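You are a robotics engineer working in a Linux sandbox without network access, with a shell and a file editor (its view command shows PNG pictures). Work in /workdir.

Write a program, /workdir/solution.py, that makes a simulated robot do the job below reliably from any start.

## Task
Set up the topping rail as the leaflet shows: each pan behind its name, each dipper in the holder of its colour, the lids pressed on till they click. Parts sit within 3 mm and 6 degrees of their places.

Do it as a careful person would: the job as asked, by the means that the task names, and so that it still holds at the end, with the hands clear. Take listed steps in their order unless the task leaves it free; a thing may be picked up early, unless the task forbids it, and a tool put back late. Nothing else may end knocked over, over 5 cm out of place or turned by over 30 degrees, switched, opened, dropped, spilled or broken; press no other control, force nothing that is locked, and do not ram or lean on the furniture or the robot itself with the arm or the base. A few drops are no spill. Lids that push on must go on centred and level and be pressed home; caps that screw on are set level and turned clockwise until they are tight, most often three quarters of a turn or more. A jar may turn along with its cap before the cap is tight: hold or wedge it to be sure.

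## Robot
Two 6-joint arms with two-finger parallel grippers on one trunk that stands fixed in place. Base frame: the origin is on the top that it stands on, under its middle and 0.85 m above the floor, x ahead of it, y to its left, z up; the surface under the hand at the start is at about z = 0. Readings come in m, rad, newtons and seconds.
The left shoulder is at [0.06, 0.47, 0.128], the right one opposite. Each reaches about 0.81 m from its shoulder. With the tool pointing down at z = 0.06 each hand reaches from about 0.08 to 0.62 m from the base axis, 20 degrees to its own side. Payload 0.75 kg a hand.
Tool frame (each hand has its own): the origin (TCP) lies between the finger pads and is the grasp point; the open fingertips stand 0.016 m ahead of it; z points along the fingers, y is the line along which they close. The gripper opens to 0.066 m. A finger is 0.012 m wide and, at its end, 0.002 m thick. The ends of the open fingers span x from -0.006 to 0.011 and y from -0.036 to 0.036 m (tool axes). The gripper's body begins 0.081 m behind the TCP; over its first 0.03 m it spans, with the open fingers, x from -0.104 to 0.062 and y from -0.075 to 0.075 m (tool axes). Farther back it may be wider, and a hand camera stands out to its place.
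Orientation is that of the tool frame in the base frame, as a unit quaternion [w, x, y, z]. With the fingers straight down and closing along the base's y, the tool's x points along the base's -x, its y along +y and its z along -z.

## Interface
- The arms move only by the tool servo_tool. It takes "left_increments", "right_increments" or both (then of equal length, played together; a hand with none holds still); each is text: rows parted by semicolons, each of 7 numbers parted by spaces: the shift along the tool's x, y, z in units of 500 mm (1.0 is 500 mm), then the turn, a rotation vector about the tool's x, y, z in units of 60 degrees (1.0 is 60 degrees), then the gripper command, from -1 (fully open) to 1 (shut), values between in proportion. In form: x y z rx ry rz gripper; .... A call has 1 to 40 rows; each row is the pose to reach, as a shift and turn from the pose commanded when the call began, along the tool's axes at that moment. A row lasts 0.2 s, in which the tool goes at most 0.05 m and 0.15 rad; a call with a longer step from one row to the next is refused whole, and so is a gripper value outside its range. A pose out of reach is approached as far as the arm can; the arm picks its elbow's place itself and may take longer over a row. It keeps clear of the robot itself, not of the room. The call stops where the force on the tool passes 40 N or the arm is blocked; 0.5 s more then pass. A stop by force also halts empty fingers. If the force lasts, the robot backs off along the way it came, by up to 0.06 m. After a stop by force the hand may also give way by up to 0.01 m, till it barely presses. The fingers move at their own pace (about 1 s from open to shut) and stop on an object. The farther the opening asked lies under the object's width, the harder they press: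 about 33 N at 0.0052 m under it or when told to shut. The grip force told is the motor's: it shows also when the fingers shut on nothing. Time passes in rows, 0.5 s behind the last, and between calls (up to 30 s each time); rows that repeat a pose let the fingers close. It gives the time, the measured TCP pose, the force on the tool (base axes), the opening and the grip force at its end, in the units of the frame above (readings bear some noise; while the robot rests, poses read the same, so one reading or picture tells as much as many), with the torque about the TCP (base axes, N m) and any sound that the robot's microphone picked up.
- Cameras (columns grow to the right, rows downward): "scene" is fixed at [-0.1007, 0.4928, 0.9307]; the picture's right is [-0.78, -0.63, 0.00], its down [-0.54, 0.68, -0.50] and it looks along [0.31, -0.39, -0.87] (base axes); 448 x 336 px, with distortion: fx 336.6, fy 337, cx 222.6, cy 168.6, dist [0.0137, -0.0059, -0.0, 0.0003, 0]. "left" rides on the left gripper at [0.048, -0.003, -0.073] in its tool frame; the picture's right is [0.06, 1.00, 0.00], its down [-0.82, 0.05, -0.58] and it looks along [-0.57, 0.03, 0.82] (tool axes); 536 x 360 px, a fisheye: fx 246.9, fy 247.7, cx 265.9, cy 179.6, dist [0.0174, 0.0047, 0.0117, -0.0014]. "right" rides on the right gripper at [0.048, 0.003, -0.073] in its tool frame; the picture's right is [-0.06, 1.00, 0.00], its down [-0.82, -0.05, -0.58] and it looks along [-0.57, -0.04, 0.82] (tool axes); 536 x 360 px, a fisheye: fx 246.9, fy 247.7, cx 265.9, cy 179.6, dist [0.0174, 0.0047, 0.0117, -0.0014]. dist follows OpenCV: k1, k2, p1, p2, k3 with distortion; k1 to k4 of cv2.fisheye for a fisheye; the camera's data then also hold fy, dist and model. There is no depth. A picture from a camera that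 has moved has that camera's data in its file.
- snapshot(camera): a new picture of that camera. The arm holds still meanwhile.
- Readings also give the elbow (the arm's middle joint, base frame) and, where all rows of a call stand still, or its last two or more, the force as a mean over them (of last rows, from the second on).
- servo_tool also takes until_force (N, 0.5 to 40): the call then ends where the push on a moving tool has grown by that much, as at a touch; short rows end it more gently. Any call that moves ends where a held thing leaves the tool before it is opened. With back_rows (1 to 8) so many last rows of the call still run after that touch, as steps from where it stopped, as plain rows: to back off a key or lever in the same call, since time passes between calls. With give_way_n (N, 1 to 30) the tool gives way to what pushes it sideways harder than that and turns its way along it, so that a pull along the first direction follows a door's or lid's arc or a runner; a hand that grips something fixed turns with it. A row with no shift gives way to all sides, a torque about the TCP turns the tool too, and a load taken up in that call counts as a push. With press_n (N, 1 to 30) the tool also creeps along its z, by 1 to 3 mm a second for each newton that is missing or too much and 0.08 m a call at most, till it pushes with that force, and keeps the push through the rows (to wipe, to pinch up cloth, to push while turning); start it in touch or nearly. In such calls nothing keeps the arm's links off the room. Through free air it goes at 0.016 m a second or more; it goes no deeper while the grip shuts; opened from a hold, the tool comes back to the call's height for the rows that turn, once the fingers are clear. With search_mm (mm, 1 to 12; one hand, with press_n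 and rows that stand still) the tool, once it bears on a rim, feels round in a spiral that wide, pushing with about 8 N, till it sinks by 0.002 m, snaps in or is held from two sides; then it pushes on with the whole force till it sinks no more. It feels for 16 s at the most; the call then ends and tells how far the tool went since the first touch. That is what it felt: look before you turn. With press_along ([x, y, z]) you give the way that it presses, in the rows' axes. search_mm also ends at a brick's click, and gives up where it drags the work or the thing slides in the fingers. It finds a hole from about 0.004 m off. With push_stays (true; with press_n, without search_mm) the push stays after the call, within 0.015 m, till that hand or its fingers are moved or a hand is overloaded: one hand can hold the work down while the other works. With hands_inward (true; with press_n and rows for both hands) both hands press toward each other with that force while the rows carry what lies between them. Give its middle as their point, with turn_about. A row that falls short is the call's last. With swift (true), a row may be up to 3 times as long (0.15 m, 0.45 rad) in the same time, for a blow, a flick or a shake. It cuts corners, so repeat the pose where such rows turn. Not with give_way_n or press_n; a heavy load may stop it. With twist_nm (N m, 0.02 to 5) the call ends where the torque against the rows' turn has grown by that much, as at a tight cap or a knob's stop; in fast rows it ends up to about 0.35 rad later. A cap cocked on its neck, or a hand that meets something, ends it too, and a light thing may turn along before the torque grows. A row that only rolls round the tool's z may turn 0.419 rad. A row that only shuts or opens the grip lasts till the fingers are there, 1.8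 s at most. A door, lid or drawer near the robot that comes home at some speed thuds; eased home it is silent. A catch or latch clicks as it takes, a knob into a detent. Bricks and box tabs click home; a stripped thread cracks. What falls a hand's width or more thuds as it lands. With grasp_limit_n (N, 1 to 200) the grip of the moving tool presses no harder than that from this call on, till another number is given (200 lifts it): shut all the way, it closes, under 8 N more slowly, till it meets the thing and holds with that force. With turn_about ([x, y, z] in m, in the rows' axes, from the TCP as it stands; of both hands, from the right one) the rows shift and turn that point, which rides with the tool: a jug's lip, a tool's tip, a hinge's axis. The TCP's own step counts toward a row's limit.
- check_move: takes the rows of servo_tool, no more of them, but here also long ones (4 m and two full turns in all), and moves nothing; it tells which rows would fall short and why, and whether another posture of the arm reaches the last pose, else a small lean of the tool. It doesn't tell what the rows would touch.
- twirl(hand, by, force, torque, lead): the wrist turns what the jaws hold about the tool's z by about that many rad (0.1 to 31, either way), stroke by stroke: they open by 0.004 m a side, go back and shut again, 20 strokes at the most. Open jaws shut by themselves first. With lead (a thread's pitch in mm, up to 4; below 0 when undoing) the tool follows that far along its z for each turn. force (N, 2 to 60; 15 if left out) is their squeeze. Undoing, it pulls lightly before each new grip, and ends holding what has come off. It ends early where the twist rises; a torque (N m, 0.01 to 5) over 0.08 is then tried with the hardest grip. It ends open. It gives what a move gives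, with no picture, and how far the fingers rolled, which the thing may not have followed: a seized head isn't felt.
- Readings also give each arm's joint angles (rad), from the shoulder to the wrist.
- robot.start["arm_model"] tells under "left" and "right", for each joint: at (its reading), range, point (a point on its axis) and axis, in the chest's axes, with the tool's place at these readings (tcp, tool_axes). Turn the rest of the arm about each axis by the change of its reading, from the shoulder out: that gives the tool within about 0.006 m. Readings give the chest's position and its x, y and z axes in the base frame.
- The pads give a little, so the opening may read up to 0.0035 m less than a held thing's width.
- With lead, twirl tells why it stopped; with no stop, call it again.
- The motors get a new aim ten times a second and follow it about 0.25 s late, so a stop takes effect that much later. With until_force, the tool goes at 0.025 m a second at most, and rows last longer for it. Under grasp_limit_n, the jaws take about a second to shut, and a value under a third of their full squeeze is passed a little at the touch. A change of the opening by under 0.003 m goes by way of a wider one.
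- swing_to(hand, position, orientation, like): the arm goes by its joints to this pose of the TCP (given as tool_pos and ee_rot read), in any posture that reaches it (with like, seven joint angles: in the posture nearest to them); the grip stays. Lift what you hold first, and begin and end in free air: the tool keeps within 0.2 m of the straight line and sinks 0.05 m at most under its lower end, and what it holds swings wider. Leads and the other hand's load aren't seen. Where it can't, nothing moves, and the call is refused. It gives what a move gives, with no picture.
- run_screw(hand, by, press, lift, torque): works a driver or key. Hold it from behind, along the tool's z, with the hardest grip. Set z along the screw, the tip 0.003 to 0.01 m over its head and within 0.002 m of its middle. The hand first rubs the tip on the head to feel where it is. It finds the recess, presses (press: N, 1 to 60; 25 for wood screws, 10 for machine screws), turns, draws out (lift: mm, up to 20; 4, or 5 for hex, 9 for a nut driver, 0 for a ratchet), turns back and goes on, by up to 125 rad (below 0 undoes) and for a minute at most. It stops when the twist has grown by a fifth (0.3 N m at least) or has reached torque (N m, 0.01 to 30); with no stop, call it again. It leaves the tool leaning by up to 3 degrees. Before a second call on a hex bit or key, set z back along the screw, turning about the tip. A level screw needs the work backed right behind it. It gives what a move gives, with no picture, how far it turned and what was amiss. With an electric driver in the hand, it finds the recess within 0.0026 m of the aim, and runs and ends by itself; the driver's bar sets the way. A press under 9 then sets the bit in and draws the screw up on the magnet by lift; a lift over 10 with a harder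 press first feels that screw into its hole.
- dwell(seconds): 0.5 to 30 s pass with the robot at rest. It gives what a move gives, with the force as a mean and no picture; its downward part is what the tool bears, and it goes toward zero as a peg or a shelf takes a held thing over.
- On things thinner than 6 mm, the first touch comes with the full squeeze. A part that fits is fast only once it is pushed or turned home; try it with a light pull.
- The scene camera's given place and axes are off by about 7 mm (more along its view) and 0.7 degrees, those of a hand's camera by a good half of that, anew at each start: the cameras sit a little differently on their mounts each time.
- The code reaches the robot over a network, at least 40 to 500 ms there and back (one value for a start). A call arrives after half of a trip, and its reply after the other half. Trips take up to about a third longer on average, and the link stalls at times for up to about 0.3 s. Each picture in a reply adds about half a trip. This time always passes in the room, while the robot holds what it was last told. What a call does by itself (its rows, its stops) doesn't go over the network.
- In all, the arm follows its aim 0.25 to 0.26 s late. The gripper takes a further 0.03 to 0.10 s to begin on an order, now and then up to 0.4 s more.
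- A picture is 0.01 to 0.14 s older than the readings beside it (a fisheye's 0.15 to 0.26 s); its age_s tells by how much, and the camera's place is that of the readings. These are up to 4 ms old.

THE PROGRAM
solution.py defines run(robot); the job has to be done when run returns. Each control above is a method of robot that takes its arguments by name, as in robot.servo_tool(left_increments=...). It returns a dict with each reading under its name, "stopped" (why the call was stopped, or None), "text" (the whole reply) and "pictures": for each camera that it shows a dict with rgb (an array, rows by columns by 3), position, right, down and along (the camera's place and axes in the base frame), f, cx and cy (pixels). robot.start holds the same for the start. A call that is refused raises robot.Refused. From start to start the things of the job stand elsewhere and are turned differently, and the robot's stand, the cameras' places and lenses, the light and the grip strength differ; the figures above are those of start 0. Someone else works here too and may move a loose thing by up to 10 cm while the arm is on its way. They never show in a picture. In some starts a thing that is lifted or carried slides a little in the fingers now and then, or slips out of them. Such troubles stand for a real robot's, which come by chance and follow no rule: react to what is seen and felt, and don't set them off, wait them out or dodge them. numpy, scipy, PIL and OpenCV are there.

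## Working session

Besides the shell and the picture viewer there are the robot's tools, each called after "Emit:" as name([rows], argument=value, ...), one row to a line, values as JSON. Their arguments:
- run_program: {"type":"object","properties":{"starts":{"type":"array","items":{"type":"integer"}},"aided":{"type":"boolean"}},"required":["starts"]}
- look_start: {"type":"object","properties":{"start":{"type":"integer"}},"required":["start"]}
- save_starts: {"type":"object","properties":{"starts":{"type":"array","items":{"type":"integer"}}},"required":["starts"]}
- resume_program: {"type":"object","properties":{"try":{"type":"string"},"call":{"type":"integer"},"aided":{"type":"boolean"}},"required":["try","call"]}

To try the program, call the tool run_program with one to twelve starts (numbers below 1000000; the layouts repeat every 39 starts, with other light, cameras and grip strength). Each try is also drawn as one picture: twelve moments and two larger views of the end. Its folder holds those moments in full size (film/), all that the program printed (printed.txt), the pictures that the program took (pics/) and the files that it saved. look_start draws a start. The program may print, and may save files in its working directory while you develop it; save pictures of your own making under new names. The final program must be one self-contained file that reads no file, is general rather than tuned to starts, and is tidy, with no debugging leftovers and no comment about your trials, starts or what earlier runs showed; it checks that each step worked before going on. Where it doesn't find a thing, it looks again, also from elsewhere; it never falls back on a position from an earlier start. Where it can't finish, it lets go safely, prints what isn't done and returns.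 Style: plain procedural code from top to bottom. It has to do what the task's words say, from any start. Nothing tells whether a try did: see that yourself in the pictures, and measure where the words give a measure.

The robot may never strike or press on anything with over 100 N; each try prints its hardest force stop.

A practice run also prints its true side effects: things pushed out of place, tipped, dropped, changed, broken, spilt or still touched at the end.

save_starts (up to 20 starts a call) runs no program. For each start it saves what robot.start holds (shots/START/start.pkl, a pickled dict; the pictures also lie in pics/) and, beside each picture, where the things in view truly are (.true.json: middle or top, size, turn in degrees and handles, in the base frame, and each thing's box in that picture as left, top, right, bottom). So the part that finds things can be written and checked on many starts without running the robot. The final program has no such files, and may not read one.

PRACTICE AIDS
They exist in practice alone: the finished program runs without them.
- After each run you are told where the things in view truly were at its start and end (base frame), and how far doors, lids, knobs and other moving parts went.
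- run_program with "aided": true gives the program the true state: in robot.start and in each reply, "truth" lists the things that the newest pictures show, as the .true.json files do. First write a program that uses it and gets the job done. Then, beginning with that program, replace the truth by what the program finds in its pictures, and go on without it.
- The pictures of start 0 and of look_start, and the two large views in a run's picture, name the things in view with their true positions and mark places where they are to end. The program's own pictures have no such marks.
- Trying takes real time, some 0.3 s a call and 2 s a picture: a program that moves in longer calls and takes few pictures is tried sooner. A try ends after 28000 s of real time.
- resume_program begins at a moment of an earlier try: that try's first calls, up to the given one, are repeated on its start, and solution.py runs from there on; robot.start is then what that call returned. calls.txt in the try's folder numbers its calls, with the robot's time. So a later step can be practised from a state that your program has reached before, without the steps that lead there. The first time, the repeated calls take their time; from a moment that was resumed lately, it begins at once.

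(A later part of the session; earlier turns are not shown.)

```bash
cd /workdir; ls; wc -l src/*; cat exp8.py; cat src/h_plan.py
```

```text
D.pkl
P0.pkl
ba.py
ba0.pkl
ba1.pkl
ba1.py
bardata.py
bart.py
bd0.pkl
bd1.pkl
body.py
body2.pkl
body3.py
body4.py
body5.py
build.py
cal.pkl
cal0.py
capt.py
capv.py
chg.py
data.py
dbgway.py
ed.py
errs.pkl
exp1.py
exp2.py
exp3.py
exp4.py
exp5.py
exp6.py
exp7.py
exp8.py
explib.py
fin.py
final_v1.py
final_v2.py
final_v3.py
fr.py
harness.py
holderr.py
j223.pkl
jl.py
kin.py
kincal0.py
kincal1.py
kincal2.py
leaf.py
lib.py
lidshift.py
lint.py
meas.py
mont.py
movetest.py
mv.py
p0.txt
p1.txt
packs.py
partfit.py
pics
plantest.py
pz.py
railfit.py
replay.py
runs
shots
show.py
slid.py
solution.py
src
src_ba
src_v1
src_v2
src_v3
src_v4
src_v5
src_v6
src_v7
start0
summ.py
t.py
tr.py
up.py
v
vis.py
x1.py
x10.py
x11.py
x12.py
x2.py
x3.py
x4.py
x5.py
x6.py
x7.py
x8.py
x9.py
y1.py
y10.py
y11.py
y12.py
y13.py
y14.py
y15.py
y2.py
y3.py
y4.py
y5.py
y6.py
y7.py
y8.py
y9.py
    78 src/a_base.py
    73 src/b_arm.py
   202 src/c_shapes.py
   193 src/d_see.py
    66 src/e_find.py
   335 src/f_move.py
   303 src/g_survey.py
   267 src/h_plan.py
   375 src/i_work.py
   208 src/j_run.py
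  2100 total

def run(robot):
    tap = Tap(robot, 296)
    job = new_job(tap); job.update({k: v for k, v in pickle.load(open("/workdir/j223.pkl", "rb")).items()})
    for t in job["things"]: t["shape"] = SHAPES[t["kind"], t["colour"]]
    for h in HANDS: start_afresh(job, h)
    hand = "right"
    bar = [t for t in job["things"] if t["kind"] == "bar"][1]
    job["things"] = [t for t in job["things"] if t["kind"] not in ("bar", "pack") or t is bar]
    try:
      for depth, y in ((0.003, 0.04), (0.006, 0.04), (0.002, 0.03)):
        options = []
        for yaw, lean in product(np.radians(range(0, 360, 15)), np.radians(range(-30, 31, 10))):
            tool = pose((0, y, 0.014 + 0.006 * abs(np.sin(lean))), pointing(yaw, lean)) @ pose((-0.0025, 0, -FINGERTIP))
            grip = {"hand": hand, "tool": tool, "open": 0.004}
            options.append((cost_at(job, grip, bar["pose"] @ tool, {hand: obstacles(job, hand, bar)}) + lean ** 2, yaw, lean, grip))
        c, yaw, lean, grip = min(options, key=lambda o: o[0])
        note("try", c, np.degrees([yaw, lean]), foot_room(job, hand, bar["pose"] @ grip["tool"]))
        reach_for(job, bar, grip, raised(grip["tool"], 0.004))
        T = raised(bar["pose"] @ grip["tool"], -depth); slide(job, hand, T)
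        note("pressed", gap(T, tool_now(job, hand)) * 1e3, job["reading"]["right_force"])
        for k in range(3):
            slide(job, hand, nudged(T, np.array([0, 0.008 * (k + 1), 0, 0, 0, 0])))
            v = look(job, hand)
            note("moved", gap(T, tool_now(job, hand)) * 1e3, job["reading"]["right_force"], [(t["centre"], t["yaw"]) for t in tap.log[-1][3].get("truth", []) if "bar" in t["name"]])
        slide(job, hand, raised(tool_now(job, hand), 0.06))
        look(job, hand)
        tr = [t for t in tap.log[-1][3].get("truth", []) if "bar" in t["name"] and t["centre"][2] < 0.02][0]
        note("after", tr["centre"], tr["yaw"])
        bar["pose"] = flat(*tr["centre"][:2], 0.001, np.radians(tr["yaw"] + 180))
    except Exception:
        note(traceback.format_exc())


# ---------------------------------------------------------------- planning
# For each kind: where it may be gripped (point, yaw, width) and how far past that point the fingertips go; the fingers'
# leans and banks (degrees); how much wider they are before and after (a pan is held from inside, so narrower); the
# turns that leave it the same; where it waits over its place (in the rail's axes); how high over it it is lined up,
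# and how closely; and from what height it may be let go, as its seat then guides it.

ACROSS_X, ACROSS_Y = (np.pi / 2, -np.pi / 2), (0.0, np.pi)
HANDLING = {
    "pack": {"grips": [((x, 0, 0.01), yaw, 0.0536) for x in (-0.035, 0.035) for yaw in ACROSS_Y], "depth": 0.0,
             "leans": range(-32, 33, 8), "banks": (0, 7, 13), "open": 0.012, "loose": 0.005, "turns": (0.0,),
             "wait": (0, 0, 0.098), "near": 0.002, "within": 0.0008, "drop": 0.005},
    "bar": {"grips": [((0, y, 0.004), yaw, 0.014) for y in (-0.04, -0.024, -0.012, 0, 0.012, 0.024, 0.04)
                      for yaw in ACROSS_X],
            "depth": 0.0, "leans": range(-36, 37, 12), "banks": (0, 10, 15, 20, 26, 33), "open": 0.011, "loose": 0.01,
            "turns": ACROSS_Y, "wait": (0, 0, 0.036), "near": 0.019, "within": 0.0005, "drop": 0.009},
    "pan": {"grips": [((0, 0, FLANGE), yaw, 0.051) for yaw in ACROSS_X], "depth": 0.0135,
            "leans": range(-30, 31, 10), "banks": (0,), "open": -0.013, "loose": -0.013, "turns": ACROSS_Y,
            "wait": (0, 0, 0.072), "near": 0.012, "within": 0.0007, "drop": 0.005},
    "lid": {"grips": [((0, 0, 0.012), yaw, 0.0128) for yaw in ACROSS_X]
            + [((0, 0, 0.012), yaw, 0.0386) for yaw in ACROSS_Y],
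            "depth": 0.0, "leans": range(-36, 37, 12), "banks": (0, 8, 16), "open": 0.018, "loose": 0.012,
            "turns": ACROSS_Y, "wait": (0, 0, 0.05), "near": 0.013, "within": 0.0007},
    "dipper": {"grips": [((0, GRIP_Y, 0.104), yaw, 0.0152) for yaw in ACROSS_X]
               + [((0, GRIP_Y, 0.104), yaw, 0.01) for yaw in ACROSS_Y], "depth": 0.012,
               "leans": (-20, -10, 0, 15, 30, 45, 60), "banks": (0,), "open": 0.018, "loose": 0.014, "turns": (0.0,),
               "wait": (0, -0.012, 0.032), "near": 0.016, "within": 0.0007, "drop": 0.01,
               "fallen": [(((0, GRIP_Y - 0.0102, 0.094), np.pi / 2, 0.0152), lean) for lean in (47, 62)]}}
LOOK_HEIGHT, TRAY, TRAY_RIM = 0.055, 0.006, 0.009


def both_ways(degrees):
    return np.radians(sorted({sign * angle for angle in degrees for sign in (-1, 1)}, key=abs))


def grips_of(job, kind):
    """The ways to hold a thing: the hand, the tool's pose in the thing's frame, the width gripped and a cost."""
    rules = HANDLING[kind]
    ways = [*product(rules["grips"], rules["leans"]), *rules.get("fallen", [])]
    for ((point, yaw, width), degrees), hand in product(ways, HANDS):
        lean = np.radians(degrees)
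        tips = pose(point + 0.006 * abs(np.sin(lean)) * UP, pointing(yaw, lean))
        tool = tips @ pose((-0.0025, 0, rules["depth"] - FINGERTIP))
        name, ahead = (kind, hand, point, yaw, lean), point[0] * np.cos(yaw) + point[1] * np.sin(yaw)
        cost = (3 if lean > 0 else 1.5) * lean ** 2 + job["failures"].get(name, 0)
        cost += {"bar": 600 * (ahead + 0.005) ** 2, "pack": 0.5 * (ahead < 0)}.get(kind, 0)
        yield {"name": name, "hand": hand, "tool": tool, "width": width, "cost": cost,
               "open": min(WIDEST, width + rules["open"]), "loose": width + rules["loose"]}


def banked(grip, bank):
    """The tool's pose for taking a thing with the fingers tipped sideways; it turns to suit them as they shut."""
    tips = pose((0, 0, FINGERTIP - 0.005))
    lift = max(0.0, (grip["open"] / 2 + 0.002) * abs(np.sin(bank)) - (0.008 if grip["name"][0] == "pack" else 0.002))
    return raised(grip["tool"] @ tips @ pose(turn=spin(0, bank)) @ inverse(tips), lift)


def release_pose(kind, seat, tool, opening, boxes):
    """The tool's pose for letting a thing go. An ice pack lies too deep for the fingers: one end goes down first."""
    if kind != "pack":
        return seat @ tool
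    away = np.array([-np.sign(carry(tool, [0, 0, FINGERTIP])[0]), 0, 0])
    edge, recoil = away * 0.0505 + 0.004 * UP, 0.0006 if tool[:3, 0] @ away > 0 else 0.0024
    for angle in np.radians(np.arange(0, 26, 0.5)):
        turn = Rotation.from_rotvec(angle * np.cross(UP, away)).as_matrix()
        T = seat @ pose(edge + recoil * away, turn) @ pose(-edge) @ tool
        if finger_room(T, opening, boxes) > 0.001:
            break
    return T


def waiting_pose(job, kind, T):
    return pose(T[:3, 3] + job["rail"]["pose"][:3, :3] @ HANDLING[kind]["wait"], T[:3, :3])


def awkwardness(job, hand, low, high, opening, boxes, least, spare=0.1):
    """The cost of working between two poses; infinite where the fingers have less room than least."""
    cost, arm, fingers = max(strain(job, hand, T, spare) for T in (low, high)), 1.0, 1.0
    for share in (0, 0.3, 0.6, 1) if cost < np.inf else ():
        T = nudged(low, share * gap(high, low))
        arm, fingers = min(arm, arm_room(job, hand, T, boxes)), min(fingers, finger_room(T, opening, boxes))
        if arm < 0.002 + least or fingers < least:
            return np.inf
    return cost + 60 * max(0.0, 0.018 - arm) + 150 * max(0.0, least + 0.003 - fingers) + 10 * overreach(job, low)


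def tray_map(job, views):
    """A map of the distance from the nearest tray."""
    green = (map_of(views, "green", TRAY, screens(job))[0] > 75).astype(np.uint8)
    bare = np.ones_like(green)
    for outline in cv2.findContours(green, cv2.RETR_EXTERNAL, cv2.CHAIN_APPROX_SIMPLE)[0]:
        if cv2.contourArea(outline) > 0.003 / CELL ** 2:
            cv2.fillConvexPoly(bare, cv2.convexHull(outline), 0)
    return CELL * cv2.distanceTransform(bare, cv2.DIST_L2, 5)


def off_trays(job, points):
    """How far points are from the nearest tray, seen from above."""
    cells = np.round((points[:, :2] - [MAP_X[0], MAP_Y[0]]) / CELL).astype(int) + MARGIN
    return job["trays"][tuple(np.clip(cells, 0, np.array(job["trays"].shape) - 1).T)]


def cost_at(job, grip, T, boxes):
    """The cost of taking a thing or setting it down with the tool at T."""
    hand, opening = grip["hand"], grip["open"]
    cost = awkwardness(job, hand, T, raised(T, LOOK_HEIGHT), opening, boxes[hand], 0.0015)
    if cost == np.inf:
        return cost
    fingers = fingers_at(T, opening)
    in_rim = np.minimum(TRAY_RIM - fingers[:, 2], 0.005 - off_trays(job, fingers)).max()
    return cost + 250 * max(0.0, 0.012 - foot_room(job, hand, T)) + 400 * max(0.0, in_rim)


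def takings(job, thing, grips):
    """For each grip, the cost of taking the thing with it, and the best bank for that."""
    kind, boxes, found = thing["kind"], {hand: obstacles(job, hand, thing) for hand in HANDS}, []
    for grip in grips:
        best = (np.inf, 0.0)
        for bank in both_ways(HANDLING[kind]["banks"]):
            cost = abs(bank) + 7 * bank ** 2
            if cost < best[0]:
                best = min(best, (cost + cost_at(job, grip, thing["pose"] @ banked(grip, bank), boxes), bank))
        found.append(best)
    return np.array(found).T


def faces_rail(job, hand, T):
    """Whether the hand's camera has enough of the rail before it to measure it, with the tool at T."""
    sights = unit(carry(inverse(T @ MOUNT[hand]) @ job["rail"]["pose"], RAIL["edges"][:, :3]))
    return np.mean(sights[:, 2] > 0.75) > 0.1


def costs_on_rail(job, kind, place, grips, but):
    """For each grip (rows) and each turn of the thing (columns), the cost of setting it into a place."""
    boxes, turns = {hand: obstacles(job, hand, but) for hand in HANDS}, HANDLING[kind]["turns"]
    costs = np.full((len(grips), len(turns)), np.inf)
    for (i, grip), (j, turn) in product(enumerate(grips), enumerate(turns)):
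        hand, opening = grip["hand"], grip["loose"]
        seat = job["rail"]["pose"] @ place @ flat(0, 0, 0, turn)
        if kind == "pack" or strain(job, hand, seat @ grip["tool"]) < np.inf:
            T = release_pose(kind, seat, grip["tool"], opening, boxes[hand])
            waiting = waiting_pose(job, kind, T)
            if faces_rail(job, hand, waiting):
                costs[i, j] = (awkwardness(job, hand, T, waiting, opening, boxes[hand], 0.0009)
                               + 20 * (T - seat @ grip["tool"])[2, 3] + grip["cost"])
    return costs


def free_spots(job, thing):
    """Some level, free poses for a thing on the counter or on a tray, those nearest to both shoulders first."""
    hull, found = thing["shape"]["hull"], []
    boxes = stacked(BODY + boxes_of(job, "solid", thing))
    foot = hull[hull[:, 2] == 0]
    foot = foot + 0.014 * unit(foot)
    places = product(np.arange(0.11, back_line(job) - 0.04, 0.025), np.arange(-0.45, 0.46, 0.03))
    for (x, y), yaw in product(sorted(places, key=lambda place: np.hypot(place[0] - 0.06, 0.47 + abs(place[1]))),
                               np.radians(np.arange(0, 360, 30))):
        green = off_trays(job, carry(flat(x, y, 0, yaw), foot)) == 0
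        T = flat(x, y, TRAY * green[0], yaw)
        if np.all(green == green[0]) and distances(carry(T, hull), boxes).min() > 0.022:
            found.append(T)
    return [found[k] for k in np.unique((np.linspace(0, 1, 260) ** 2 * (len(found) - 1)).astype(int))] if found else []


def relays(job, thing, grips, taking, setting):
    """Ways to bring a thing to a spot from which it can be taken on to its place: cost, grip's number and spot."""
    boxes = {hand: obstacles(job, hand, thing) for hand in HANDS}
    taking = taking + [grip["cost"] for grip in grips]
    first, last = ([k for k in np.argsort(costs)[:10] if costs[k] < np.inf] for costs in (taking, setting))
    best = dict.fromkeys(first, (np.inf, None))
    for spot in free_spots(job, thing) if first and last else ():
        fetch = np.inf
        for k in last:
            if setting[k] < fetch:
                fetch = min(fetch, setting[k] + cost_at(job, grips[k], spot @ grips[k]["tool"], boxes))
        for k in first:
            if taking[k] + fetch < best[k][0]:
                cost = taking[k] + fetch + cost_at(job, grips[k], spot @ grips[k]["tool"], boxes)
                best[k] = min(best[k], (cost, spot), key=lambda entry: entry[0])
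    return [(cost, k, spot) for k, (cost, spot) in best.items() if cost < np.inf]


def moves(job, things, places):
    """Moves for like things, the best first: thing, grip, bank, and a place on the rail or else a spot beside it."""
    things = [thing for thing in things if is_on_rail(job, thing)][:1] or things
    kind, only = things[0]["kind"], things[0] if len(things) == 1 else None
    grips = list(grips_of(job, kind))
    taking, banks = np.array([takings(job, thing, grips) for thing in things]).swapaxes(0, 1)
    setting = np.array([costs_on_rail(job, kind, place["pose"], grips, only) for place in places])
    direct = taking[:, None, :, None] + setting[None]
    best = direct.min((2, 3))
    foreign = [[thing["colour"] != place["colour"] for place in places] for thing in things]
    pairs = zip(*linear_sum_assignment(np.minimum(best, 6) + 100 * np.array(foreign)))
    note("plan", kind, best.ravel()) #dbg
    for i, j in sorted(pairs, key=lambda pair: min(best[pair], 6 + taking[pair[0]].min(), 20)):
        options = [(cost, k, places[j], places[j]["pose"] @ flat(0, 0, 0, HANDLING[kind]["turns"][turn]))
                   for (k, turn), cost in np.ndenumerate(direct[i, j]) if cost < np.inf]
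        options = sorted(options, key=lambda option: option[0])[:10]
        while options and options[0][0] < 2.5:
            _, k, place, T = options.pop(0)
            yield things[i], grips[k], banks[i, k], place, T
        options += [(cost + 0.8, k, None, spot)
                    for cost, k, spot in relays(job, things[i], grips, taking[i], setting[j].min(1))]
        note("relay", np.array([option[0] for option in options]), [option[2] is None for option in options].count(True)) #dbg
        for _, k, place, T in sorted(options, key=lambda option: option[0]):
            yield things[i], grips[k], banks[i, k], place, T


def plan_move(job, things, places):
    """The best move for which there are free ways, within the arm's reach, to the thing and on with it."""
    for thing, grip, bank, place, T in moves(job, things, places):
        kind, hand, tool = thing["kind"], grip["hand"], grip["tool"]
        boxes, first, last = obstacles(job, hand, thing), thing["pose"] @ banked(grip, bank), T @ tool
        start, goal = raised(first, LOOK_HEIGHT), raised(last, LOOK_HEIGHT)
        if place:
            last = release_pose(kind, job["rail"]["pose"] @ T, tool, grip["loose"], boxes)
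            goal = waiting_pose(job, kind, last)
        park(job, OTHER[hand])
        there = find_way(job, hand, job["goal"][hand], start, obstacles(job, hand), grip["open"])
        load = carry(inverse(tool), thing["shape"]["hull"])
        onward = there and find_way(job, hand, start, goal, boxes, grip["width"], load)
        if onward and in_reach(job, hand, there[::1 + len(there) // 16] + [start, raised(first, -0.006), start]
                               + onward[::1 + len(onward) // 16] + [goal, raised(last, -0.006)], grip["open"]):
            return thing, grip, bank, place, T
    for thing in things:
        job["in_vain"].append(thing)
        forget(job, thing)
    raise Trouble(f"no hand can bring the {things[0]['kind']} to its place")


def is_cramped(job, thing):
    """Whether a bar or an ice pack lies so close to an arm's foot that the hand has no room to take it."""
    hand = hands_for(thing["pose"][:3, 3])[0]
    return "length" in thing["shape"] and all(foot_room(job, hand, thing["pose"] @ grip["tool"]) < 0.008
                                              for grip in grips_of(job, thing["kind"]))


def pulls(job, thing):
    """Ways to hook an open finger behind a thing's end and pull it off the arm's foot: cost, grip and shift."""
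    known, along, corner = thing["pose"], thing["shape"]["length"], thing["shape"]["solid"][0][1]
    hand = hands_for(known[:3, 3])[0]
    out = np.cross(UP, along) * np.sign(carry(inverse(known), SHOULDER[hand]) @ np.cross(along, UP))
    before, after = ({hand: obstacles(job, hand, but)} for but in (None, thing))
    for end, swing, yaw, lean, space in product((-along, along), (0.0, 0.25, 0.5), ACROSS_X,
                                                np.radians(range(-48, 49, 12)), (0.003, 0.006, 0.009)):
        way = unit(out - swing * end)
        hook = end * (corner - 0.011) - out * (corner + space) + (0.004 + 0.006 * abs(np.sin(lean))) * UP
        tips = pose(hook + WIDEST / 2 * way, pointing(np.arctan2(way[1], way[0]) + yaw, lean))
        grip = {"hand": hand, "tool": tips @ pose((-0.0025, 0, -FINGERTIP)), "open": WIDEST}
        shift = pose((0.035 + space) * way)
        if foot_room(job, hand, known @ grip["tool"]) > 0:
            yield (cost_at(job, grip, known @ grip["tool"], before) + lean ** 2 + swing
                   + cost_at(job, grip, known @ shift @ grip["tool"], after)), grip, shift


def plan_pull(job, thing):
    """The best pull that is within the arm's reach, as its grip and shift; None if there is none."""
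    for cost, grip, shift in sorted(pulls(job, thing), key=lambda pull: pull[0])[:20]:
        hand, low = grip["hand"], thing["pose"] @ grip["tool"]
        start, nearer = raised(low, LOOK_HEIGHT), thing["pose"] @ pose(-0.15 * shift[:3, 3]) @ grip["tool"]
        park(job, OTHER[hand])
        there = cost < np.inf and find_way(job, hand, job["goal"][hand], start, obstacles(job, hand), WIDEST)
        note("pull", cost, foot_room(job, hand, low) * 1e3, low[:3, 3] * 1e3, low[:3, 2], bool(there)) #dbg
        if there and in_reach(job, hand, there[::1 + len(there) // 30] + [start, nearer], WIDEST):
            return grip, shift
    return None
```

```bash
cd /workdir; cat src/i_work.py
```

```text
# ---------------------------------------------------------------- keeping track of things

def tool_in(job, view):
    return true_tool(view["hand"], view["joints"], job["errors"][view["hand"]])


def unplace(thing):
    if thing["place"]:
        thing["place"]["done"], thing["place"] = False, None


def forget(job, thing):
    """Notes that a thing has to be looked for."""
    note("FORGET", thing["kind"], thing["colour"], thing["pose"][:3, 3] * 1e3) #dbg
    job["lost"].append(thing)
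    unplace(thing)
    if thing is not job["rail"]:
        job["things"] = [other for other in job["things"] if other is not thing]


def share_in_place(job, thing, views):
    """The share of a thing's edges that the views show where it is believed to be."""
    shape, T, others = thing["shape"], thing["pose"], screens(job, thing)
    views, spread = best_views(views, shape, T, others), spread_of(0.0015, 0.001, 0.5, 1)
    return snap_to_edges(views, shape, T, T, spread, others, (2.0, 1.3, 1.0))[2]


def is_loose(job, thing):
    return thing["kind"] != "leaflet" and not is_on_rail(job, thing)


def check_surroundings(job, view, target):
    """Makes sure that the rail and the loose things near the target are still where they were."""
    for thing in job["things"]:
        if (thing is not target and (thing is job["rail"] or is_loose(job, thing))
                and np.linalg.norm((view["camera"] - thing["pose"])[:3, 3]) < 0.33
                and len(visible_edges(view, thing["shape"], thing["pose"], screens(job, thing))[0]) > 35
                and share_in_place(job, thing, [view]) < 0.42):
            forget(job, thing)
    if job["lost"]:
        raise Trouble("something was moved")


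def locate(job, thing, view, guess):
    """Measures where a thing stands, near a guess."""
    spread = spread_of(0.003, 0.0006, 1 if thing["kind"] == "pack" else 0.4, 3)
    T, share = fit_lengthwise([view], thing["shape"], guess, spread, screens(job, thing))
    note("locate", thing["kind"], view["call"], "%.2f" % share, gap(T, guess) * 1e3, T[:3, 3] * 1e3) #dbg
    seen(view, thing, T) #dbg
    if share < SEEN or np.linalg.norm(gap(T, guess)[:3]) > 0.014:
        forget(job, thing)
        raise Trouble(f"the {thing['kind']} isn't where it was")
    thing["pose"] = T


def is_blocked(job, hand):
    """Whether the fingers are kept from going where they were told to."""
    return abs(read_opening(job, hand) - job["opening"][hand]) > 0.004


def is_holding(job, hand):
    return job["held"][hand] is not None and is_blocked(job, hand)


def hold_in(job, views, doubt):
    """Where the held thing is at the last view, its share of matched edges, and whether it seems to have slid.

    doubt scales how far it may have shifted without sliding.
    """
    hand, tool = views[-1]["hand"], tool_in(job, views[-1])
    thing, views = job["held"][hand], [dict(view, camera=views[-1]["camera"]) for view in views]
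    known, shape, others = tool @ thing["in_hand"], thing["shape"], screens(job, thing)
    arm = known[:3, 3] - carry(tool, [0, 0, FINGERTIP - 0.004])
    J = np.block([[tool[:3, :3], np.cross(tool[:3, :3].T, arm).T], [np.zeros((3, 3)), tool[:3, :3]]])
    usual, slid = [0.001, 0.0004, 0.0008, 0.008, 0.012, 0.008], [0.005, 0.0006, 0.005, 0.03, 0.15, 0.03]
    T, _, share = fit(views, shape, known, doubt ** 2 * J @ np.diag(usual) ** 2 @ J.T, others)
    note("hold", thing["kind"], views[-1]["call"], "%.2f" % share, gap(inverse(tool) @ T, thing["in_hand"]) * 1e3) #dbg
    for start in (known, tool @ inverse(thing["grip"]["tool"]))[:1 + (share < SEEN)]:
        other, _, other_share = fit(views, shape, start, J @ np.diag(slid) ** 2 @ J.T, others)
        if other_share > max(SEEN, share + 0.08 + 20 * max(0.0, (other - start)[2, 3])):
            note("SLID", thing["kind"], views[-1]["call"], "%.2f" % other_share, gap(inverse(tool) @ other, thing["in_hand"]) * 1e3, len(views)) #dbg
            return other, other_share, True
    return T, share, False


def measure_hold(job, views, doubt):
    """Measures how the hand holds its thing. Tells whether the views show it there."""
    hand = views[-1]["hand"]
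    thing = job["held"][hand]
    thing["pose"], share, _ = hold_in(job, views, doubt)
    seen(views[-1], thing, thing["pose"]) #dbg
    if share > SEEN:
        thing["in_hand"] = inverse(tool_in(job, views[-1])) @ thing["pose"]
    return share > SEEN and is_holding(job, hand)


def check_hold(job, views, doubt):
    if not measure_hold(job, views, doubt):
        raise Trouble(f"the {job['held'][views[-1]['hand']]['kind']} isn't in the hand as it should be")


def rail_in(job, view):
    """The rail's pose as this view shows it, so that the camera's own errors drop out; None if it isn't there."""
    known = job["rail"]["pose"]
    level = flat(*known[:2, 3], 0, yaw_of(known))
    T, _, share = fit([view], RAIL, level, spread_of(0.002, 0.0007, 0.15, 0.6), screens(job, job["rail"]))
    note("rail", view["call"], "%.2f" % share, gap(T, level) * 1e3) #dbg
    seen(view, job["rail"], T) #dbg
    return T if share > 0.5 else None


def find_rail_while_holding(job, hand):
    """Looks for the rail from higher up, without tipping what the hand holds."""
    rise(job, hand, 0.08)
    top, views = job["goal"][hand], []
    for x, y in ((0, 0), (0, 0.07), (0, -0.07), (-0.07, 0), (0.04, 0)):
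        T = nudged(top, np.array([x, y, 0, 0, 0, 0]))
        if strain(job, hand, T, 0.05) < np.inf and arm_room(job, hand, T, obstacles(job, hand)) > 0.02:
            slide(job, hand, T)
            views.append(look(job, hand))
            job["held"][hand]["pose"] = T @ job["held"][hand]["in_hand"]
            if search_rail(job, views):
                return
    forget(job, job["rail"])
    raise Trouble("the rail isn't where it was")


def views_of_rail(job, hand, seat):
    """Views of a seat on the rail from several sides, their cameras set right by the rail that they show."""
    views = [] if job["goal"][hand] is PARKED[hand] else [look(job, hand)]
    views += look_at(job, hand, carry(job["rail"]["pose"] @ seat, [0, 0, 0.02]), 4 - len(views), (0.17, 0.23))
    rails = [(view, T) for view in views if (T := rail_in(job, view)) is not None]
    if not rails or len(rails) < len(views) / 2:
        forget(job, job["rail"])
        raise Trouble("the rail isn't where it was")
    move_rail(job, rails[-1][1])
    return [dict(view, camera=job["rail"]["pose"] @ inverse(T) @ view["camera"]) for view, T in rails]


def inspect(job, thing, views):
    """Measures how a thing lies near its seat on the rail. Tells whether it shows there."""
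    shape, seat, others = thing["shape"], job["rail"]["pose"] @ thing["seat"], screens(job, thing)
    seated, share = fit_lengthwise(views, shape, seat, spread_of(0.003, 0.0003, 0.15, 2.5), others)
    free, _, free_share = fit(views, shape, raised(seated, 0.004), spread_of(0.003, 0.004, 4, 3), others)
    thing["pose"] = free if free_share > share + 0.05 and free[2, 3] > seated[2, 3] + 0.0015 else seated
    note("RESULT", thing["kind"], views[-1]["call"], len(views), "%.2f" % share, gap(on_rail(job, seated), thing["seat"]) * 1e3, "%.2f" % free_share, gap(on_rail(job, free), thing["seat"]) * 1e3) #dbg
    for view in views: seen(view, thing, true_camera(view["hand"], view["joints"], job["errors"][view["hand"]]) @ inverse(view["camera"]) @ thing["pose"]) #dbg
    return max(share, free_share) > SEEN


# ---------------------------------------------------------------- taking and setting down

OVER = 0.028


def reach_for(job, thing, grip, tool):
    """Brings the open fingers down to a pose (given in the thing's frame), by sight. Gives the last view."""
    hand, known = grip["hand"], thing["pose"]
    go(job, hand, raised(known @ tool, LOOK_HEIGHT))
    set_opening(job, hand, grip["open"])
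    for _ in range(4):
        view = look(job, hand)
        locate(job, thing, view, known)
        check_surroundings(job, view, thing)
        if miss_of(tool_in(job, view), raised(thing["pose"] @ tool, OVER)) < 0.0015:
            break
        settle(job, hand, raised(thing["pose"] @ tool, OVER), 0.001)
    slide(job, hand, thing["pose"] @ tool)
    note("  down", gap(job["goal"][hand], tool_now(job, hand)) * 1e3) #dbg
    view = look(job, hand)
    locate(job, thing, view, thing["pose"])
    if np.linalg.norm(gap(tool_in(job, view), thing["pose"] @ tool)[:3]) > 0.005:
        raise Trouble(f"the fingers didn't get to the {thing['kind']}")
    return view


def pull_clear(job, thing, grip, shift):
    """Pulls a thing's end over the counter with one finger. It then has to be looked for again."""
    reach_for(job, thing, grip, grip["tool"])
    slide(job, grip["hand"], thing["pose"] @ shift @ grip["tool"])
    eased_off = thing["pose"] @ pose(0.85 * shift[:3, 3]) @ grip["tool"]
    forget(job, thing)
    follow(job, grip["hand"], [eased_off, eased_off, raised(eased_off, LOOK_HEIGHT)])


def take(job, thing, grip, bank):
    hand, tool, known, kind = grip["hand"], banked(grip, bank), thing["pose"], thing["kind"]
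    checkpoint(job, "take") #dbg
    view = reach_for(job, thing, grip, tool)
    set_opening(job, hand, WIDEST if kind == "pan" else 0.0)
    note("shut", read_opening(job, hand), job["reading"][hand + "_finger_force"]) #dbg
    if abs(read_opening(job, hand) - grip["width"] + 0.001) > (0.008 if kind == "pan" else 0.004):
        if not is_blocked(job, hand):
            job["in_vain"].append(thing)
        set_opening(job, hand, grip["open"])
        forget(job, thing)
        raise Trouble(f"the fingers missed the {kind}")
    off_centre = gap(inverse(tool_in(job, view)) @ thing["pose"], inverse(tool))
    thing.update(grip=grip, home=thing["pose"], in_hand=nudged(inverse(grip["tool"]), off_centre * [1, 0, 1, 0, 1, 0]))
    job["held"][hand] = thing
    over_rim = RIM + 0.015 - known[2, 3] if is_on_rail(job, {"pose": known}) else 0.0
    slide(job, hand, raised(job["goal"][hand], max(LOOK_HEIGHT, over_rim)))
    check_hold(job, [look(job, hand)], 1 + 8 * abs(bank))


def let_go(job, hand):
    thing = job["held"][hand]
    thing["pose"], job["held"][hand] = tool_now(job, hand) @ thing["in_hand"], None
    set_opening(job, hand, thing["grip"]["loose"])
    slide(job, hand, raised(job["goal"][hand], max(LOOK_HEIGHT, HANDLING[thing["kind"]]["wait"][2] - 0.02)))


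def set_down(job, hand, spot):
    """Sets the held thing on the counter: at spot or, where the hand has no room there, at a free spot near it."""
    thing = job["held"][hand]
    boxes = {hand: obstacles(job, hand, thing)}

    def cost(T):
        return cost_at(job, thing["grip"], T @ inverse(thing["in_hand"]), boxes)

    for _ in range(3):
        if is_on_rail(job, {"pose": spot}) or cost(spot) == np.inf:
            spots = [(cost(T) + 3 * size_of(gap(T, spot)), T) for T in free_spots(job, thing)]
            least, spot = min(spots, key=lambda entry: entry[0], default=(np.inf, None))
            if least == np.inf:
                break
        go(job, hand, raised(spot @ inverse(thing["in_hand"]), LOOK_HEIGHT))
        known = measure_hold(job, [look(job, hand)], 1.0)
        if cost(spot) < np.inf:
            settle(job, hand, raised(spot @ inverse(thing["in_hand"]), 0.012 if known else 0.03), 0.0015)
            slide(job, hand, raised(spot @ inverse(thing["in_hand"]), -0.0005))
            let_go(job, hand)
            thing["pose"] = spot
            return
    raise Trouble(f"there is no room to set the {thing['kind']} down")


def set_down_below(job, hand):
    """Lowers the held thing onto whatever is under it, and lets go."""
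    thing = job["held"][hand]
    hull, boxes = carry(job["goal"][hand] @ thing["in_hand"], thing["shape"]["hull"]), obstacles(job, hand, thing)
    depths = (depth for depth in np.arange(0, 0.4, 0.002) if distances(hull - depth * UP, boxes).min() < 0.002)
    slide(job, hand, raised(job["goal"][hand], -next(depths, 0.0)))
    let_go(job, hand)


# ---------------------------------------------------------------- setting into the rail

# Where a thing is aimed (in the rail's axes) on its first try and on the ones after it.
SHIFTS = np.array([(0, 0), (0, 0), (0.6, 0), (-0.6, 0), (0, 0.6), (0, -0.6)]) * 1e-3


def tool_for(job, hand, seat):
    """The tool's pose for letting the held thing go at a seat (given in the rail's frame)."""
    thing = job["held"][hand]
    kind, opening = thing["kind"], thing["grip"]["loose"]
    T = release_pose(kind, job["rail"]["pose"] @ seat, inverse(thing["in_hand"]), opening,
                     obstacles(dict(job, things=[job["rail"]]), hand))
    boxes = obstacles(job, hand, thing)
    if awkwardness(job, hand, T, waiting_pose(job, kind, T), opening, boxes, -0.001, 0.0) == np.inf:
        raise Trouble(f"the {kind} can't be set in with this grip")
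    return T


def line_up(job, hand, seat):
    """Brings the held thing just over its seat. Tells whether the rail was still there."""
    kind = job["held"][hand]["kind"]
    near, within = HANDLING[kind]["near"], HANDLING[kind]["within"]
    T = tool_for(job, hand, seat)
    go(job, hand, waiting_pose(job, kind, T))
    for attempt in range(6):
        views = [look(job, hand)]
        # A holder's rim can pass for the dipper's cup, so a slide has to show against another background too.
        if attempt and kind == "dipper" and hold_in(job, views, 0.35)[2]:
            slide(job, hand, waiting_pose(job, kind, T))
            views.append(look(job, hand))
        check_hold(job, views, 0.35 if attempt else 0.7)
        rail = rail_in(job, views[-1])
        if rail is None:
            slide(job, hand, waiting_pose(job, kind, T))
            find_rail_while_holding(job, hand)
            return False
        move_rail(job, rail)
        T = tool_for(job, hand, seat)
        note("line up", attempt, gap(raised(T, near), tool_in(job, views[-1])) * 1e3) #dbg
        if miss_of(tool_in(job, views[-1]), raised(T, near)) < within * (0.9 + 0.35 * attempt):
            break
        if attempt == 0:
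            settle(job, hand, waiting_pose(job, kind, T), 0.002, 2)
        settle(job, hand, raised(T, near), within)
    return True


def press_lid(job, hand, T):
    """Pushes the held lid down until it clicks. Tells whether it did."""
    job["heard"] = ""
    slide(job, hand, T)
    for _ in range(6):
        note("press", gap(T, tool_now(job, hand)) * 1e3, job["reading"][hand + "_force"], job["heard"]) #dbg
        if "snap" in job["heard"] or job["reading"][hand + "_force"][2] > 28:
            break
        slide(job, hand, raised(job["goal"][hand], -0.004))
    slide(job, hand, T)
    return "snap" in job["heard"]


def lower(job, hand, T):
    """Lowers the held thing into its seat. Tells whether it got far enough to be let go."""
    thing = job["held"][hand]
    seated = T @ thing["in_hand"]
    slide(job, hand, T)
    note("  down", gap(T, tool_now(job, hand)) * 1e3, job["reading"][hand + "_force"]) #dbg
    if gap(tool_now(job, hand), T)[2] < 0.0025:
        return True
    check_hold(job, [look(job, hand)], 1.0)
    hull = thing["shape"]["hull"]
    note("  high", (carry(thing["pose"], hull) - carry(seated, hull))[:, 2].max() * 1e3) #dbg
    return (carry(thing["pose"], hull) - carry(seated, hull))[:, 2].max() < HANDLING[thing["kind"]]["drop"]


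def set_in(job, hand, seat):
    """Sets the held thing into a seat on the rail."""
    kind = job["held"][hand]["kind"]
    checkpoint(job, "set_in", seat) #dbg
    for x, y in SHIFTS:
        aim = pose((x, y, 0)) @ seat
        if line_up(job, hand, aim):
            T = tool_for(job, hand, aim)
            checkpoint(job, "lined", seat) #dbg
            if (press_lid if kind == "lid" else lower)(job, hand, T):
                look(job, hand) if kind in ("lid", "dipper") else None #dbg
                return
            look(job, hand) if kind == "lid" else None #dbg
            note("RETRY", kind, job["robot"].count) #dbg
            slide(job, hand, waiting_pose(job, kind, T))
    raise Trouble(f"the {kind} doesn't go into its place")


def drag(job, pack, seat):
    """Slides an ice pack over the well's floor toward its seat, with the fingertips pressed on the end farthest off."""
    goal = job["rail"]["pose"] @ seat
    points = np.array([[x, 0, 0.022] for x in (0, -0.03, 0.03)])
    point = points[np.argmax(np.linalg.norm(carry(goal, points) - carry(pack["pose"], points), axis=1) + [0.001, 0, 0])]
    options = []
    for hand, yaw, lean in product(HANDS, ACROSS_X + ACROSS_Y, np.radians([0, -10, -20, -30])):
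        T = pose(carry(pack["pose"], point), pointing(yaw_of(goal) + yaw, lean)) @ pose((-0.0025, 0, -FINGERTIP))
        cost = awkwardness(job, hand, T, raised(T, 0.085), 0.01, obstacles(job, hand, pack), 0.003)
        options.append((cost - lean + 0.3 * (yaw in ACROSS_X), hand, T))
    cost, hand, T = min(options, key=lambda option: option[0])
    if cost == np.inf:
        raise Trouble("no hand gets at the pack")
    go(job, hand, raised(T, 0.085))
    set_opening(job, hand, 0.01)
    settle(job, hand, raised(T, 0.015), 0.0015)
    slide(job, hand, raised(T, -0.0035))
    wanted, start = (carry(goal, point) - carry(pack["pose"], point)) * [1, 1, 0], None
    for turn in range(12):
        view = look(job, hand)
        rail = rail_in(job, view)
        if rail is None or np.linalg.norm(gap(job["goal"][hand], tool_now(job, hand))[:2]) > 0.012:
            break
        move_rail(job, rail)
        locate(job, pack, view, pack["pose"])
        start = carry(on_rail(job, pack["pose"]), point) if start is None else start
        miss = wanted - (carry(pack["pose"], point) - carry(rail, start)) * [1, 1, 0]
        note("drag", miss * 1e3, gap(job["goal"][hand], tool_now(job, hand)) * 1e3, job["reading"][hand + "_force"]) #dbg
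        if miss @ unit(wanted) < 0.0008:
            break
        stride = min(np.linalg.norm(miss), 0.006) + 0.002 * (turn == 0)
        slide(job, hand, nudged(job["goal"][hand], np.r_[stride * unit(miss), 0, 0, 0]))
    slide(job, hand, tool_now(job, hand))
    slide(job, hand, raised(job["goal"][hand], 0.085))
    return hand
```

```bash
cd /workdir; cat src/j_run.py src/a_base.py
```

```text
# ---------------------------------------------------------------- the job

PLACES = {"pack": [(None, flat(s * PACK_X, WELL_Y, FLOOR)) for s in (-1, 1)],
          "bar": [(None, flat(s * POCKET_X, WELL_Y, POCKET_FLOOR)) for s in (-1, 1)],
          "pan": [(colour, flat(x, WELL_Y, PAN_SEAT)) for colour, x in SLOT_X.items()],
          "lid": [(None, flat(x, WELL_Y, PAN_SEAT + LID_SEAT)) for x in SLOT_X.values()],
          "dipper": [(colour, flat(x, HOLDER_Y, LEDGE)) for colour, x in SLOT_X.items()]}


def new_job(robot):
    job = {"robot": robot, "reading": dict(robot.start), "heard": "", "random": np.random.default_rng(0),
           "things": [], "lost": [], "in_vain": [], "rail": None, "failures": {}, "unchecked": None, "disturbed": False,
           "pulls": 0, "held": dict.fromkeys(HANDS), "opening": dict.fromkeys(HANDS, WIDEST),
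           "errors": dict.fromkeys(HANDS, np.zeros(17)),
           "places": [{"kind": kind, "colour": colour, "pose": T, "done": False, "tries": 0}
                      for kind in PLACES for colour, T in PLACES[kind]]}
    for name in ("offset", "trim", "side", "heading", "joints", "aim", "goal"):
        job[name] = dict.fromkeys(HANDS, np.zeros(6))
    return job


def search_everywhere(job, views):
    """Searches the counter; once something was lost, the rail too."""
    for level in (0.003, 0.022, 0.035, 0.071, 0.085) if job["disturbed"] else (0.003,):
        if missing(job):
            search_closely(job, views, level)


def take_stock(job, views):
    """Looks over the whole counter, from other places again while something is missing."""
    for shift in (0.0, 0.04, -0.03):
        for hand in HANDS[::-1]:
            views += tour(job, hand, survey_poses(hand, shift))
        search_rail(job, views[-8:])
        job["things"] = [thing for thing in job["things"]
                         if not is_loose(job, thing) or share_in_place(job, thing, views) > SEEN]
        search_everywhere(job, views)
        if not missing(job):
            break
    job["trays"] = tray_map(job, views)
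    find_caps(job, views)


def get_ready(job):
    """Calibrates the arms and finds all things; starts anew if that goes wrong. Tells whether it worked."""
    for _ in range(3):
        try:
            take_stock(job, learn_arms(job))
            return True
        except Trouble as trouble:
            print(f"Trying again, as {trouble}.")
    return False


def find_again(job):
    """Looks round the places where things were lost; if that fails, over the whole counter."""
    views, lost, job["disturbed"] = [], job["lost"], True
    for turn, thing in product((0, 1), lost):
        point = np.r_[thing["pose"][:2, 3], 0.03]
        views += look_at(job, hands_for(point)[turn], point, 4, (0.25, 0.35))
        if views and (all(other is not job["rail"] for other in lost) or search_rail(job, views)):
            search_everywhere(job, views)
            if not missing(job):
                find_caps(job, views)
                break
    else:
        take_stock(job, views)
    job["lost"] = []


def seat_for(job, kind, T):
    """Where a part is aimed at: packs and pans a little apart from each other, a lid where its pan is."""
    if kind in ("pack", "pan"):
        return pose((0.009 * T[0, 3], 0, 0)) @ T
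    if kind == "lid":
        pans = [on_rail(job, thing["pose"]) for thing in job["things"] if thing["kind"] == "pan"]
        pan = min(pans, key=lambda other: np.linalg.norm((other - T)[:3, 3]))
        return flat(*pan[:2, 3], T[2, 3], yaw_of(T) + (yaw_of(pan) - yaw_of(T) + np.pi / 2) % np.pi - np.pi / 2)
    return T


def sits_right(job, thing):
    """Whether a thing is well within the tolerance of its seat; after some tries, the tolerance itself will do."""
    step = gap(on_rail(job, thing["pose"]), thing["seat"])
    margin = 0.75 if thing["place"]["tries"] < (7 if thing["kind"] == "pack" else 3) else 1.0
    return np.linalg.norm(step[:3]) < 0.003 * margin and np.linalg.norm(step[3:]) < np.radians(6) * margin


def check_places(job, hand, newest):
    """Inspects the part just set in and the others of its kind, twice if in doubt. What is amiss is set in again."""
    views = views_of_rail(job, hand, newest["seat"])
    placed = [thing for thing in job["things"] if thing["kind"] == newest["kind"] and thing["place"]]
    for thing in [thing for thing in placed if not (inspect(job, thing, views) and sits_right(job, thing))]:
        note("DOUBT", thing["kind"]) #dbg
        if not inspect(job, thing, views_of_rail(job, hands_for(thing["pose"][:3, 3])[0], thing["seat"])):
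            forget(job, thing)
        elif not sits_right(job, thing) and thing["kind"] != "lid":
            note("MISPLACED", thing["kind"]) #dbg
            unplace(thing)


def occupy(job, hand, place, thing, seat):
    """Notes that a thing is in its place and has yet to be inspected."""
    thing.update(place=place, seat=seat)
    place.update(done=True, tries=place["tries"] + 1)
    job["unchecked"] = (hand, thing)


def move_one(job, things, places):
    """Brings one of the things to its place, or nearer to it."""
    for thing, place in product(things, places):
        step = gap(on_rail(job, thing["pose"]), place["pose"])
        if thing["kind"] == "pack" and np.linalg.norm(step[:2]) < 0.06 and step[2] < 0.005:
            seat = place["pose"] @ flat(0, 0, 0, np.pi * (abs(step[5]) > np.pi / 2))
            return occupy(job, drag(job, thing, seat), place, thing, seat)
    for thing in things:
        pull = job["pulls"] < 5 and is_cramped(job, thing) and plan_pull(job, thing)
        if pull:
            job["pulls"] += 1
            return pull_clear(job, thing, *pull)
    thing, grip, bank, place, T = plan_move(job, things, places)
    hand = grip["hand"]
    note("MOVE", thing["kind"], hand, "call", job["robot"].count, thing["pose"][:3, 3] * 1e3, "to", T[:3, 3] * 1e3, "tool", grip["tool"][:3, 3] * 1e3, grip["tool"][:3, 2], "bank", round(np.degrees(bank))) #dbg
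    job["failures"][grip["name"]] = job["failures"].get(grip["name"], 0) + 0.6
    take(job, thing, grip, bank)
    if place is None:
        set_down(job, hand, T)
    else:
        set_in(job, hand, seat_for(job, thing["kind"], T))
        occupy(job, hand, place, thing, T)
        let_go(job, hand)
    job["failures"][grip["name"]] -= 0.6


def free_hands(job):
    """After a step that failed: puts back what a hand still holds, and gets the hands clear."""
    for hand in HANDS:
        thing = job["held"][hand]
        if is_holding(job, hand):
            rise(job, hand, np.clip(RIM + 0.03 - (job["goal"][hand] @ thing["in_hand"])[2, 3], 0.0, 0.1))
            home, thing["home"] = thing["home"], job["rail"]["pose"]
            set_down(job, hand, flat(*home[:3, 3], yaw_of(home)) if tilt_of(home) < 0.1 else thing["home"])
        elif thing:
            thing["pose"], job["held"][hand] = tool_now(job, hand) @ thing["in_hand"], None
            forget(job, thing)
        if job["goal"][hand][2, 3] < 0.16:
            set_opening(job, hand, job["opening"][hand])
            rise(job, hand, 0.17 - job["goal"][hand][2, 3])


def do_step(job, kind):
    """Sets in all parts of one kind. Tells whether that worked."""
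    failed, patience = False, 12
    for _ in range(80):
        places = [place for place in job["places"] if place["kind"] == kind and not place["done"]]
        things = [thing for thing in job["things"] if thing["kind"] == kind and not thing["place"]]
        try:
            if failed:
                free_hands(job)
            elif job["lost"] or len(things) < len(places):
                find_again(job)
                if any(name[0] == kind for name in missing(job)):
                    patience -= 3
                    raise Trouble(f"a {kind} isn't to be seen")
            elif job["unchecked"]:
                check_places(job, *job["unchecked"])
                job["unchecked"] = None
            elif places:
                move_one(job, things, places)
            else:
                return True
            failed = False
        except Trouble as trouble:
            note("TROUBLE", job["robot"].count, trouble) #dbg
            checkpoint(job, "trouble") #dbg
            failed, patience = True, patience - 1 - 2 * ("no hand can" in str(trouble))
            if patience <= 0:
                print(f"Giving up, as {trouble}.")
                break
            print(f"Trying again, as {trouble}.")
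    return False


def finish(job, hand):
    """Leaves a hand empty and parked."""
    try:
        free_hands(job)
    except Trouble:
        if is_holding(job, hand):
            set_down_below(job, hand)
    park(job, hand)


def run(robot):
    job = new_job(robot)
    if get_ready(job):
        for kind in PLACES:
            if not do_step(job, kind):
                break
    for hand in sorted(HANDS, key=lambda hand: job["goal"][hand] is PARKED[hand]):
        try:
            finish(job, hand)
        except Trouble as trouble:
            print(f"The {hand} hand isn't parked, as {trouble}.")
    undone = [" ".join(filter(None, (place["colour"], place["kind"]))) for place in job["places"] if not place["done"]]
    print("Not in place: " + ", ".join(undone) + "." if undone else "The rail is set up.")
"""Sets up the topping rail: ice packs, support bars, pans, lids and dippers, in the leaflet's order.

The arms are first calibrated on pictures of the rail, and the hand cameras survey the counter. Each part is then
located from close by, gripped, measured in the hand, lined up against the rail in the same picture, set in and
inspected. What is moved, slips or sits badly is looked for and done again.
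"""
from itertools import product

import cv2
import numpy as np
from scipy.optimize import linear_sum_assignment
from scipy.spatial.transform import Rotation

HANDS = ("left", "right")
SIDE, OTHER = {"left": 1.0, "right": -1.0}, {"left": "right", "right": "left"}
UP = np.array([0.0, 0.0, 1.0])


# ---------------------------------------------------------------- poses (4 x 4 matrices)

def pose(place=(0.0, 0.0, 0.0), turn=None):
    T = np.eye(4)
    T[:3, 3] = place
    if turn is not None:
        T[:3, :3] = turn
    return T


def spin(axis, angle):
    """Rotation matrix about axis 0, 1 or 2."""
    c, s = np.cos(angle), np.sin(angle)
    i, j = (axis + 1) % 3, (axis + 2) % 3
    R = np.eye(3)
    R[i, i], R[i, j], R[j, i], R[j, j] = c, -s, s, c
    return R


def flat(x, y, z, yaw=0.0):
    return pose((x, y, z), spin(2, yaw))


def inverse(T):
    return pose(-T[:3, :3].T @ T[:3, 3], T[:3, :3].T)


def carry(T, points):
    return np.asarray(points) @ T[:3, :3].T + T[:3, 3]


def nudged(T, step):
    """T shifted by step[:3] and turned about its own origin by step[3:], in the outer axes."""
    return pose(T[:3, 3] + step[:3], Rotation.from_rotvec(step[3:]).as_matrix() @ T[:3, :3])


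def gap(A, B):
    """The step that takes B to A."""
    return np.r_[A[:3, 3] - B[:3, 3], Rotation.from_matrix(A[:3, :3] @ B[:3, :3].T).as_rotvec()]


def raised(T, height):
    return pose(T[:3, 3] + height * UP, T[:3, :3])


def yaw_of(T):
    return np.arctan2(T[1, 0] - T[0, 1], T[0, 0] + T[1, 1])


def tilt_of(T):
    return np.arccos(np.clip(T[2, 2], -1, 1))


def unit(v):
    return v / (np.linalg.norm(v, axis=-1, keepdims=True) + 1e-12)


def pointing(yaw, lean=0.0, bank=0.0):
    """Tool axes: fingers down, the camera facing along yaw, the fingers leaning that way by lean."""
    return spin(2, yaw) @ np.diag([-1.0, 1.0, -1.0]) @ spin(1, -lean) @ spin(0, bank)
```

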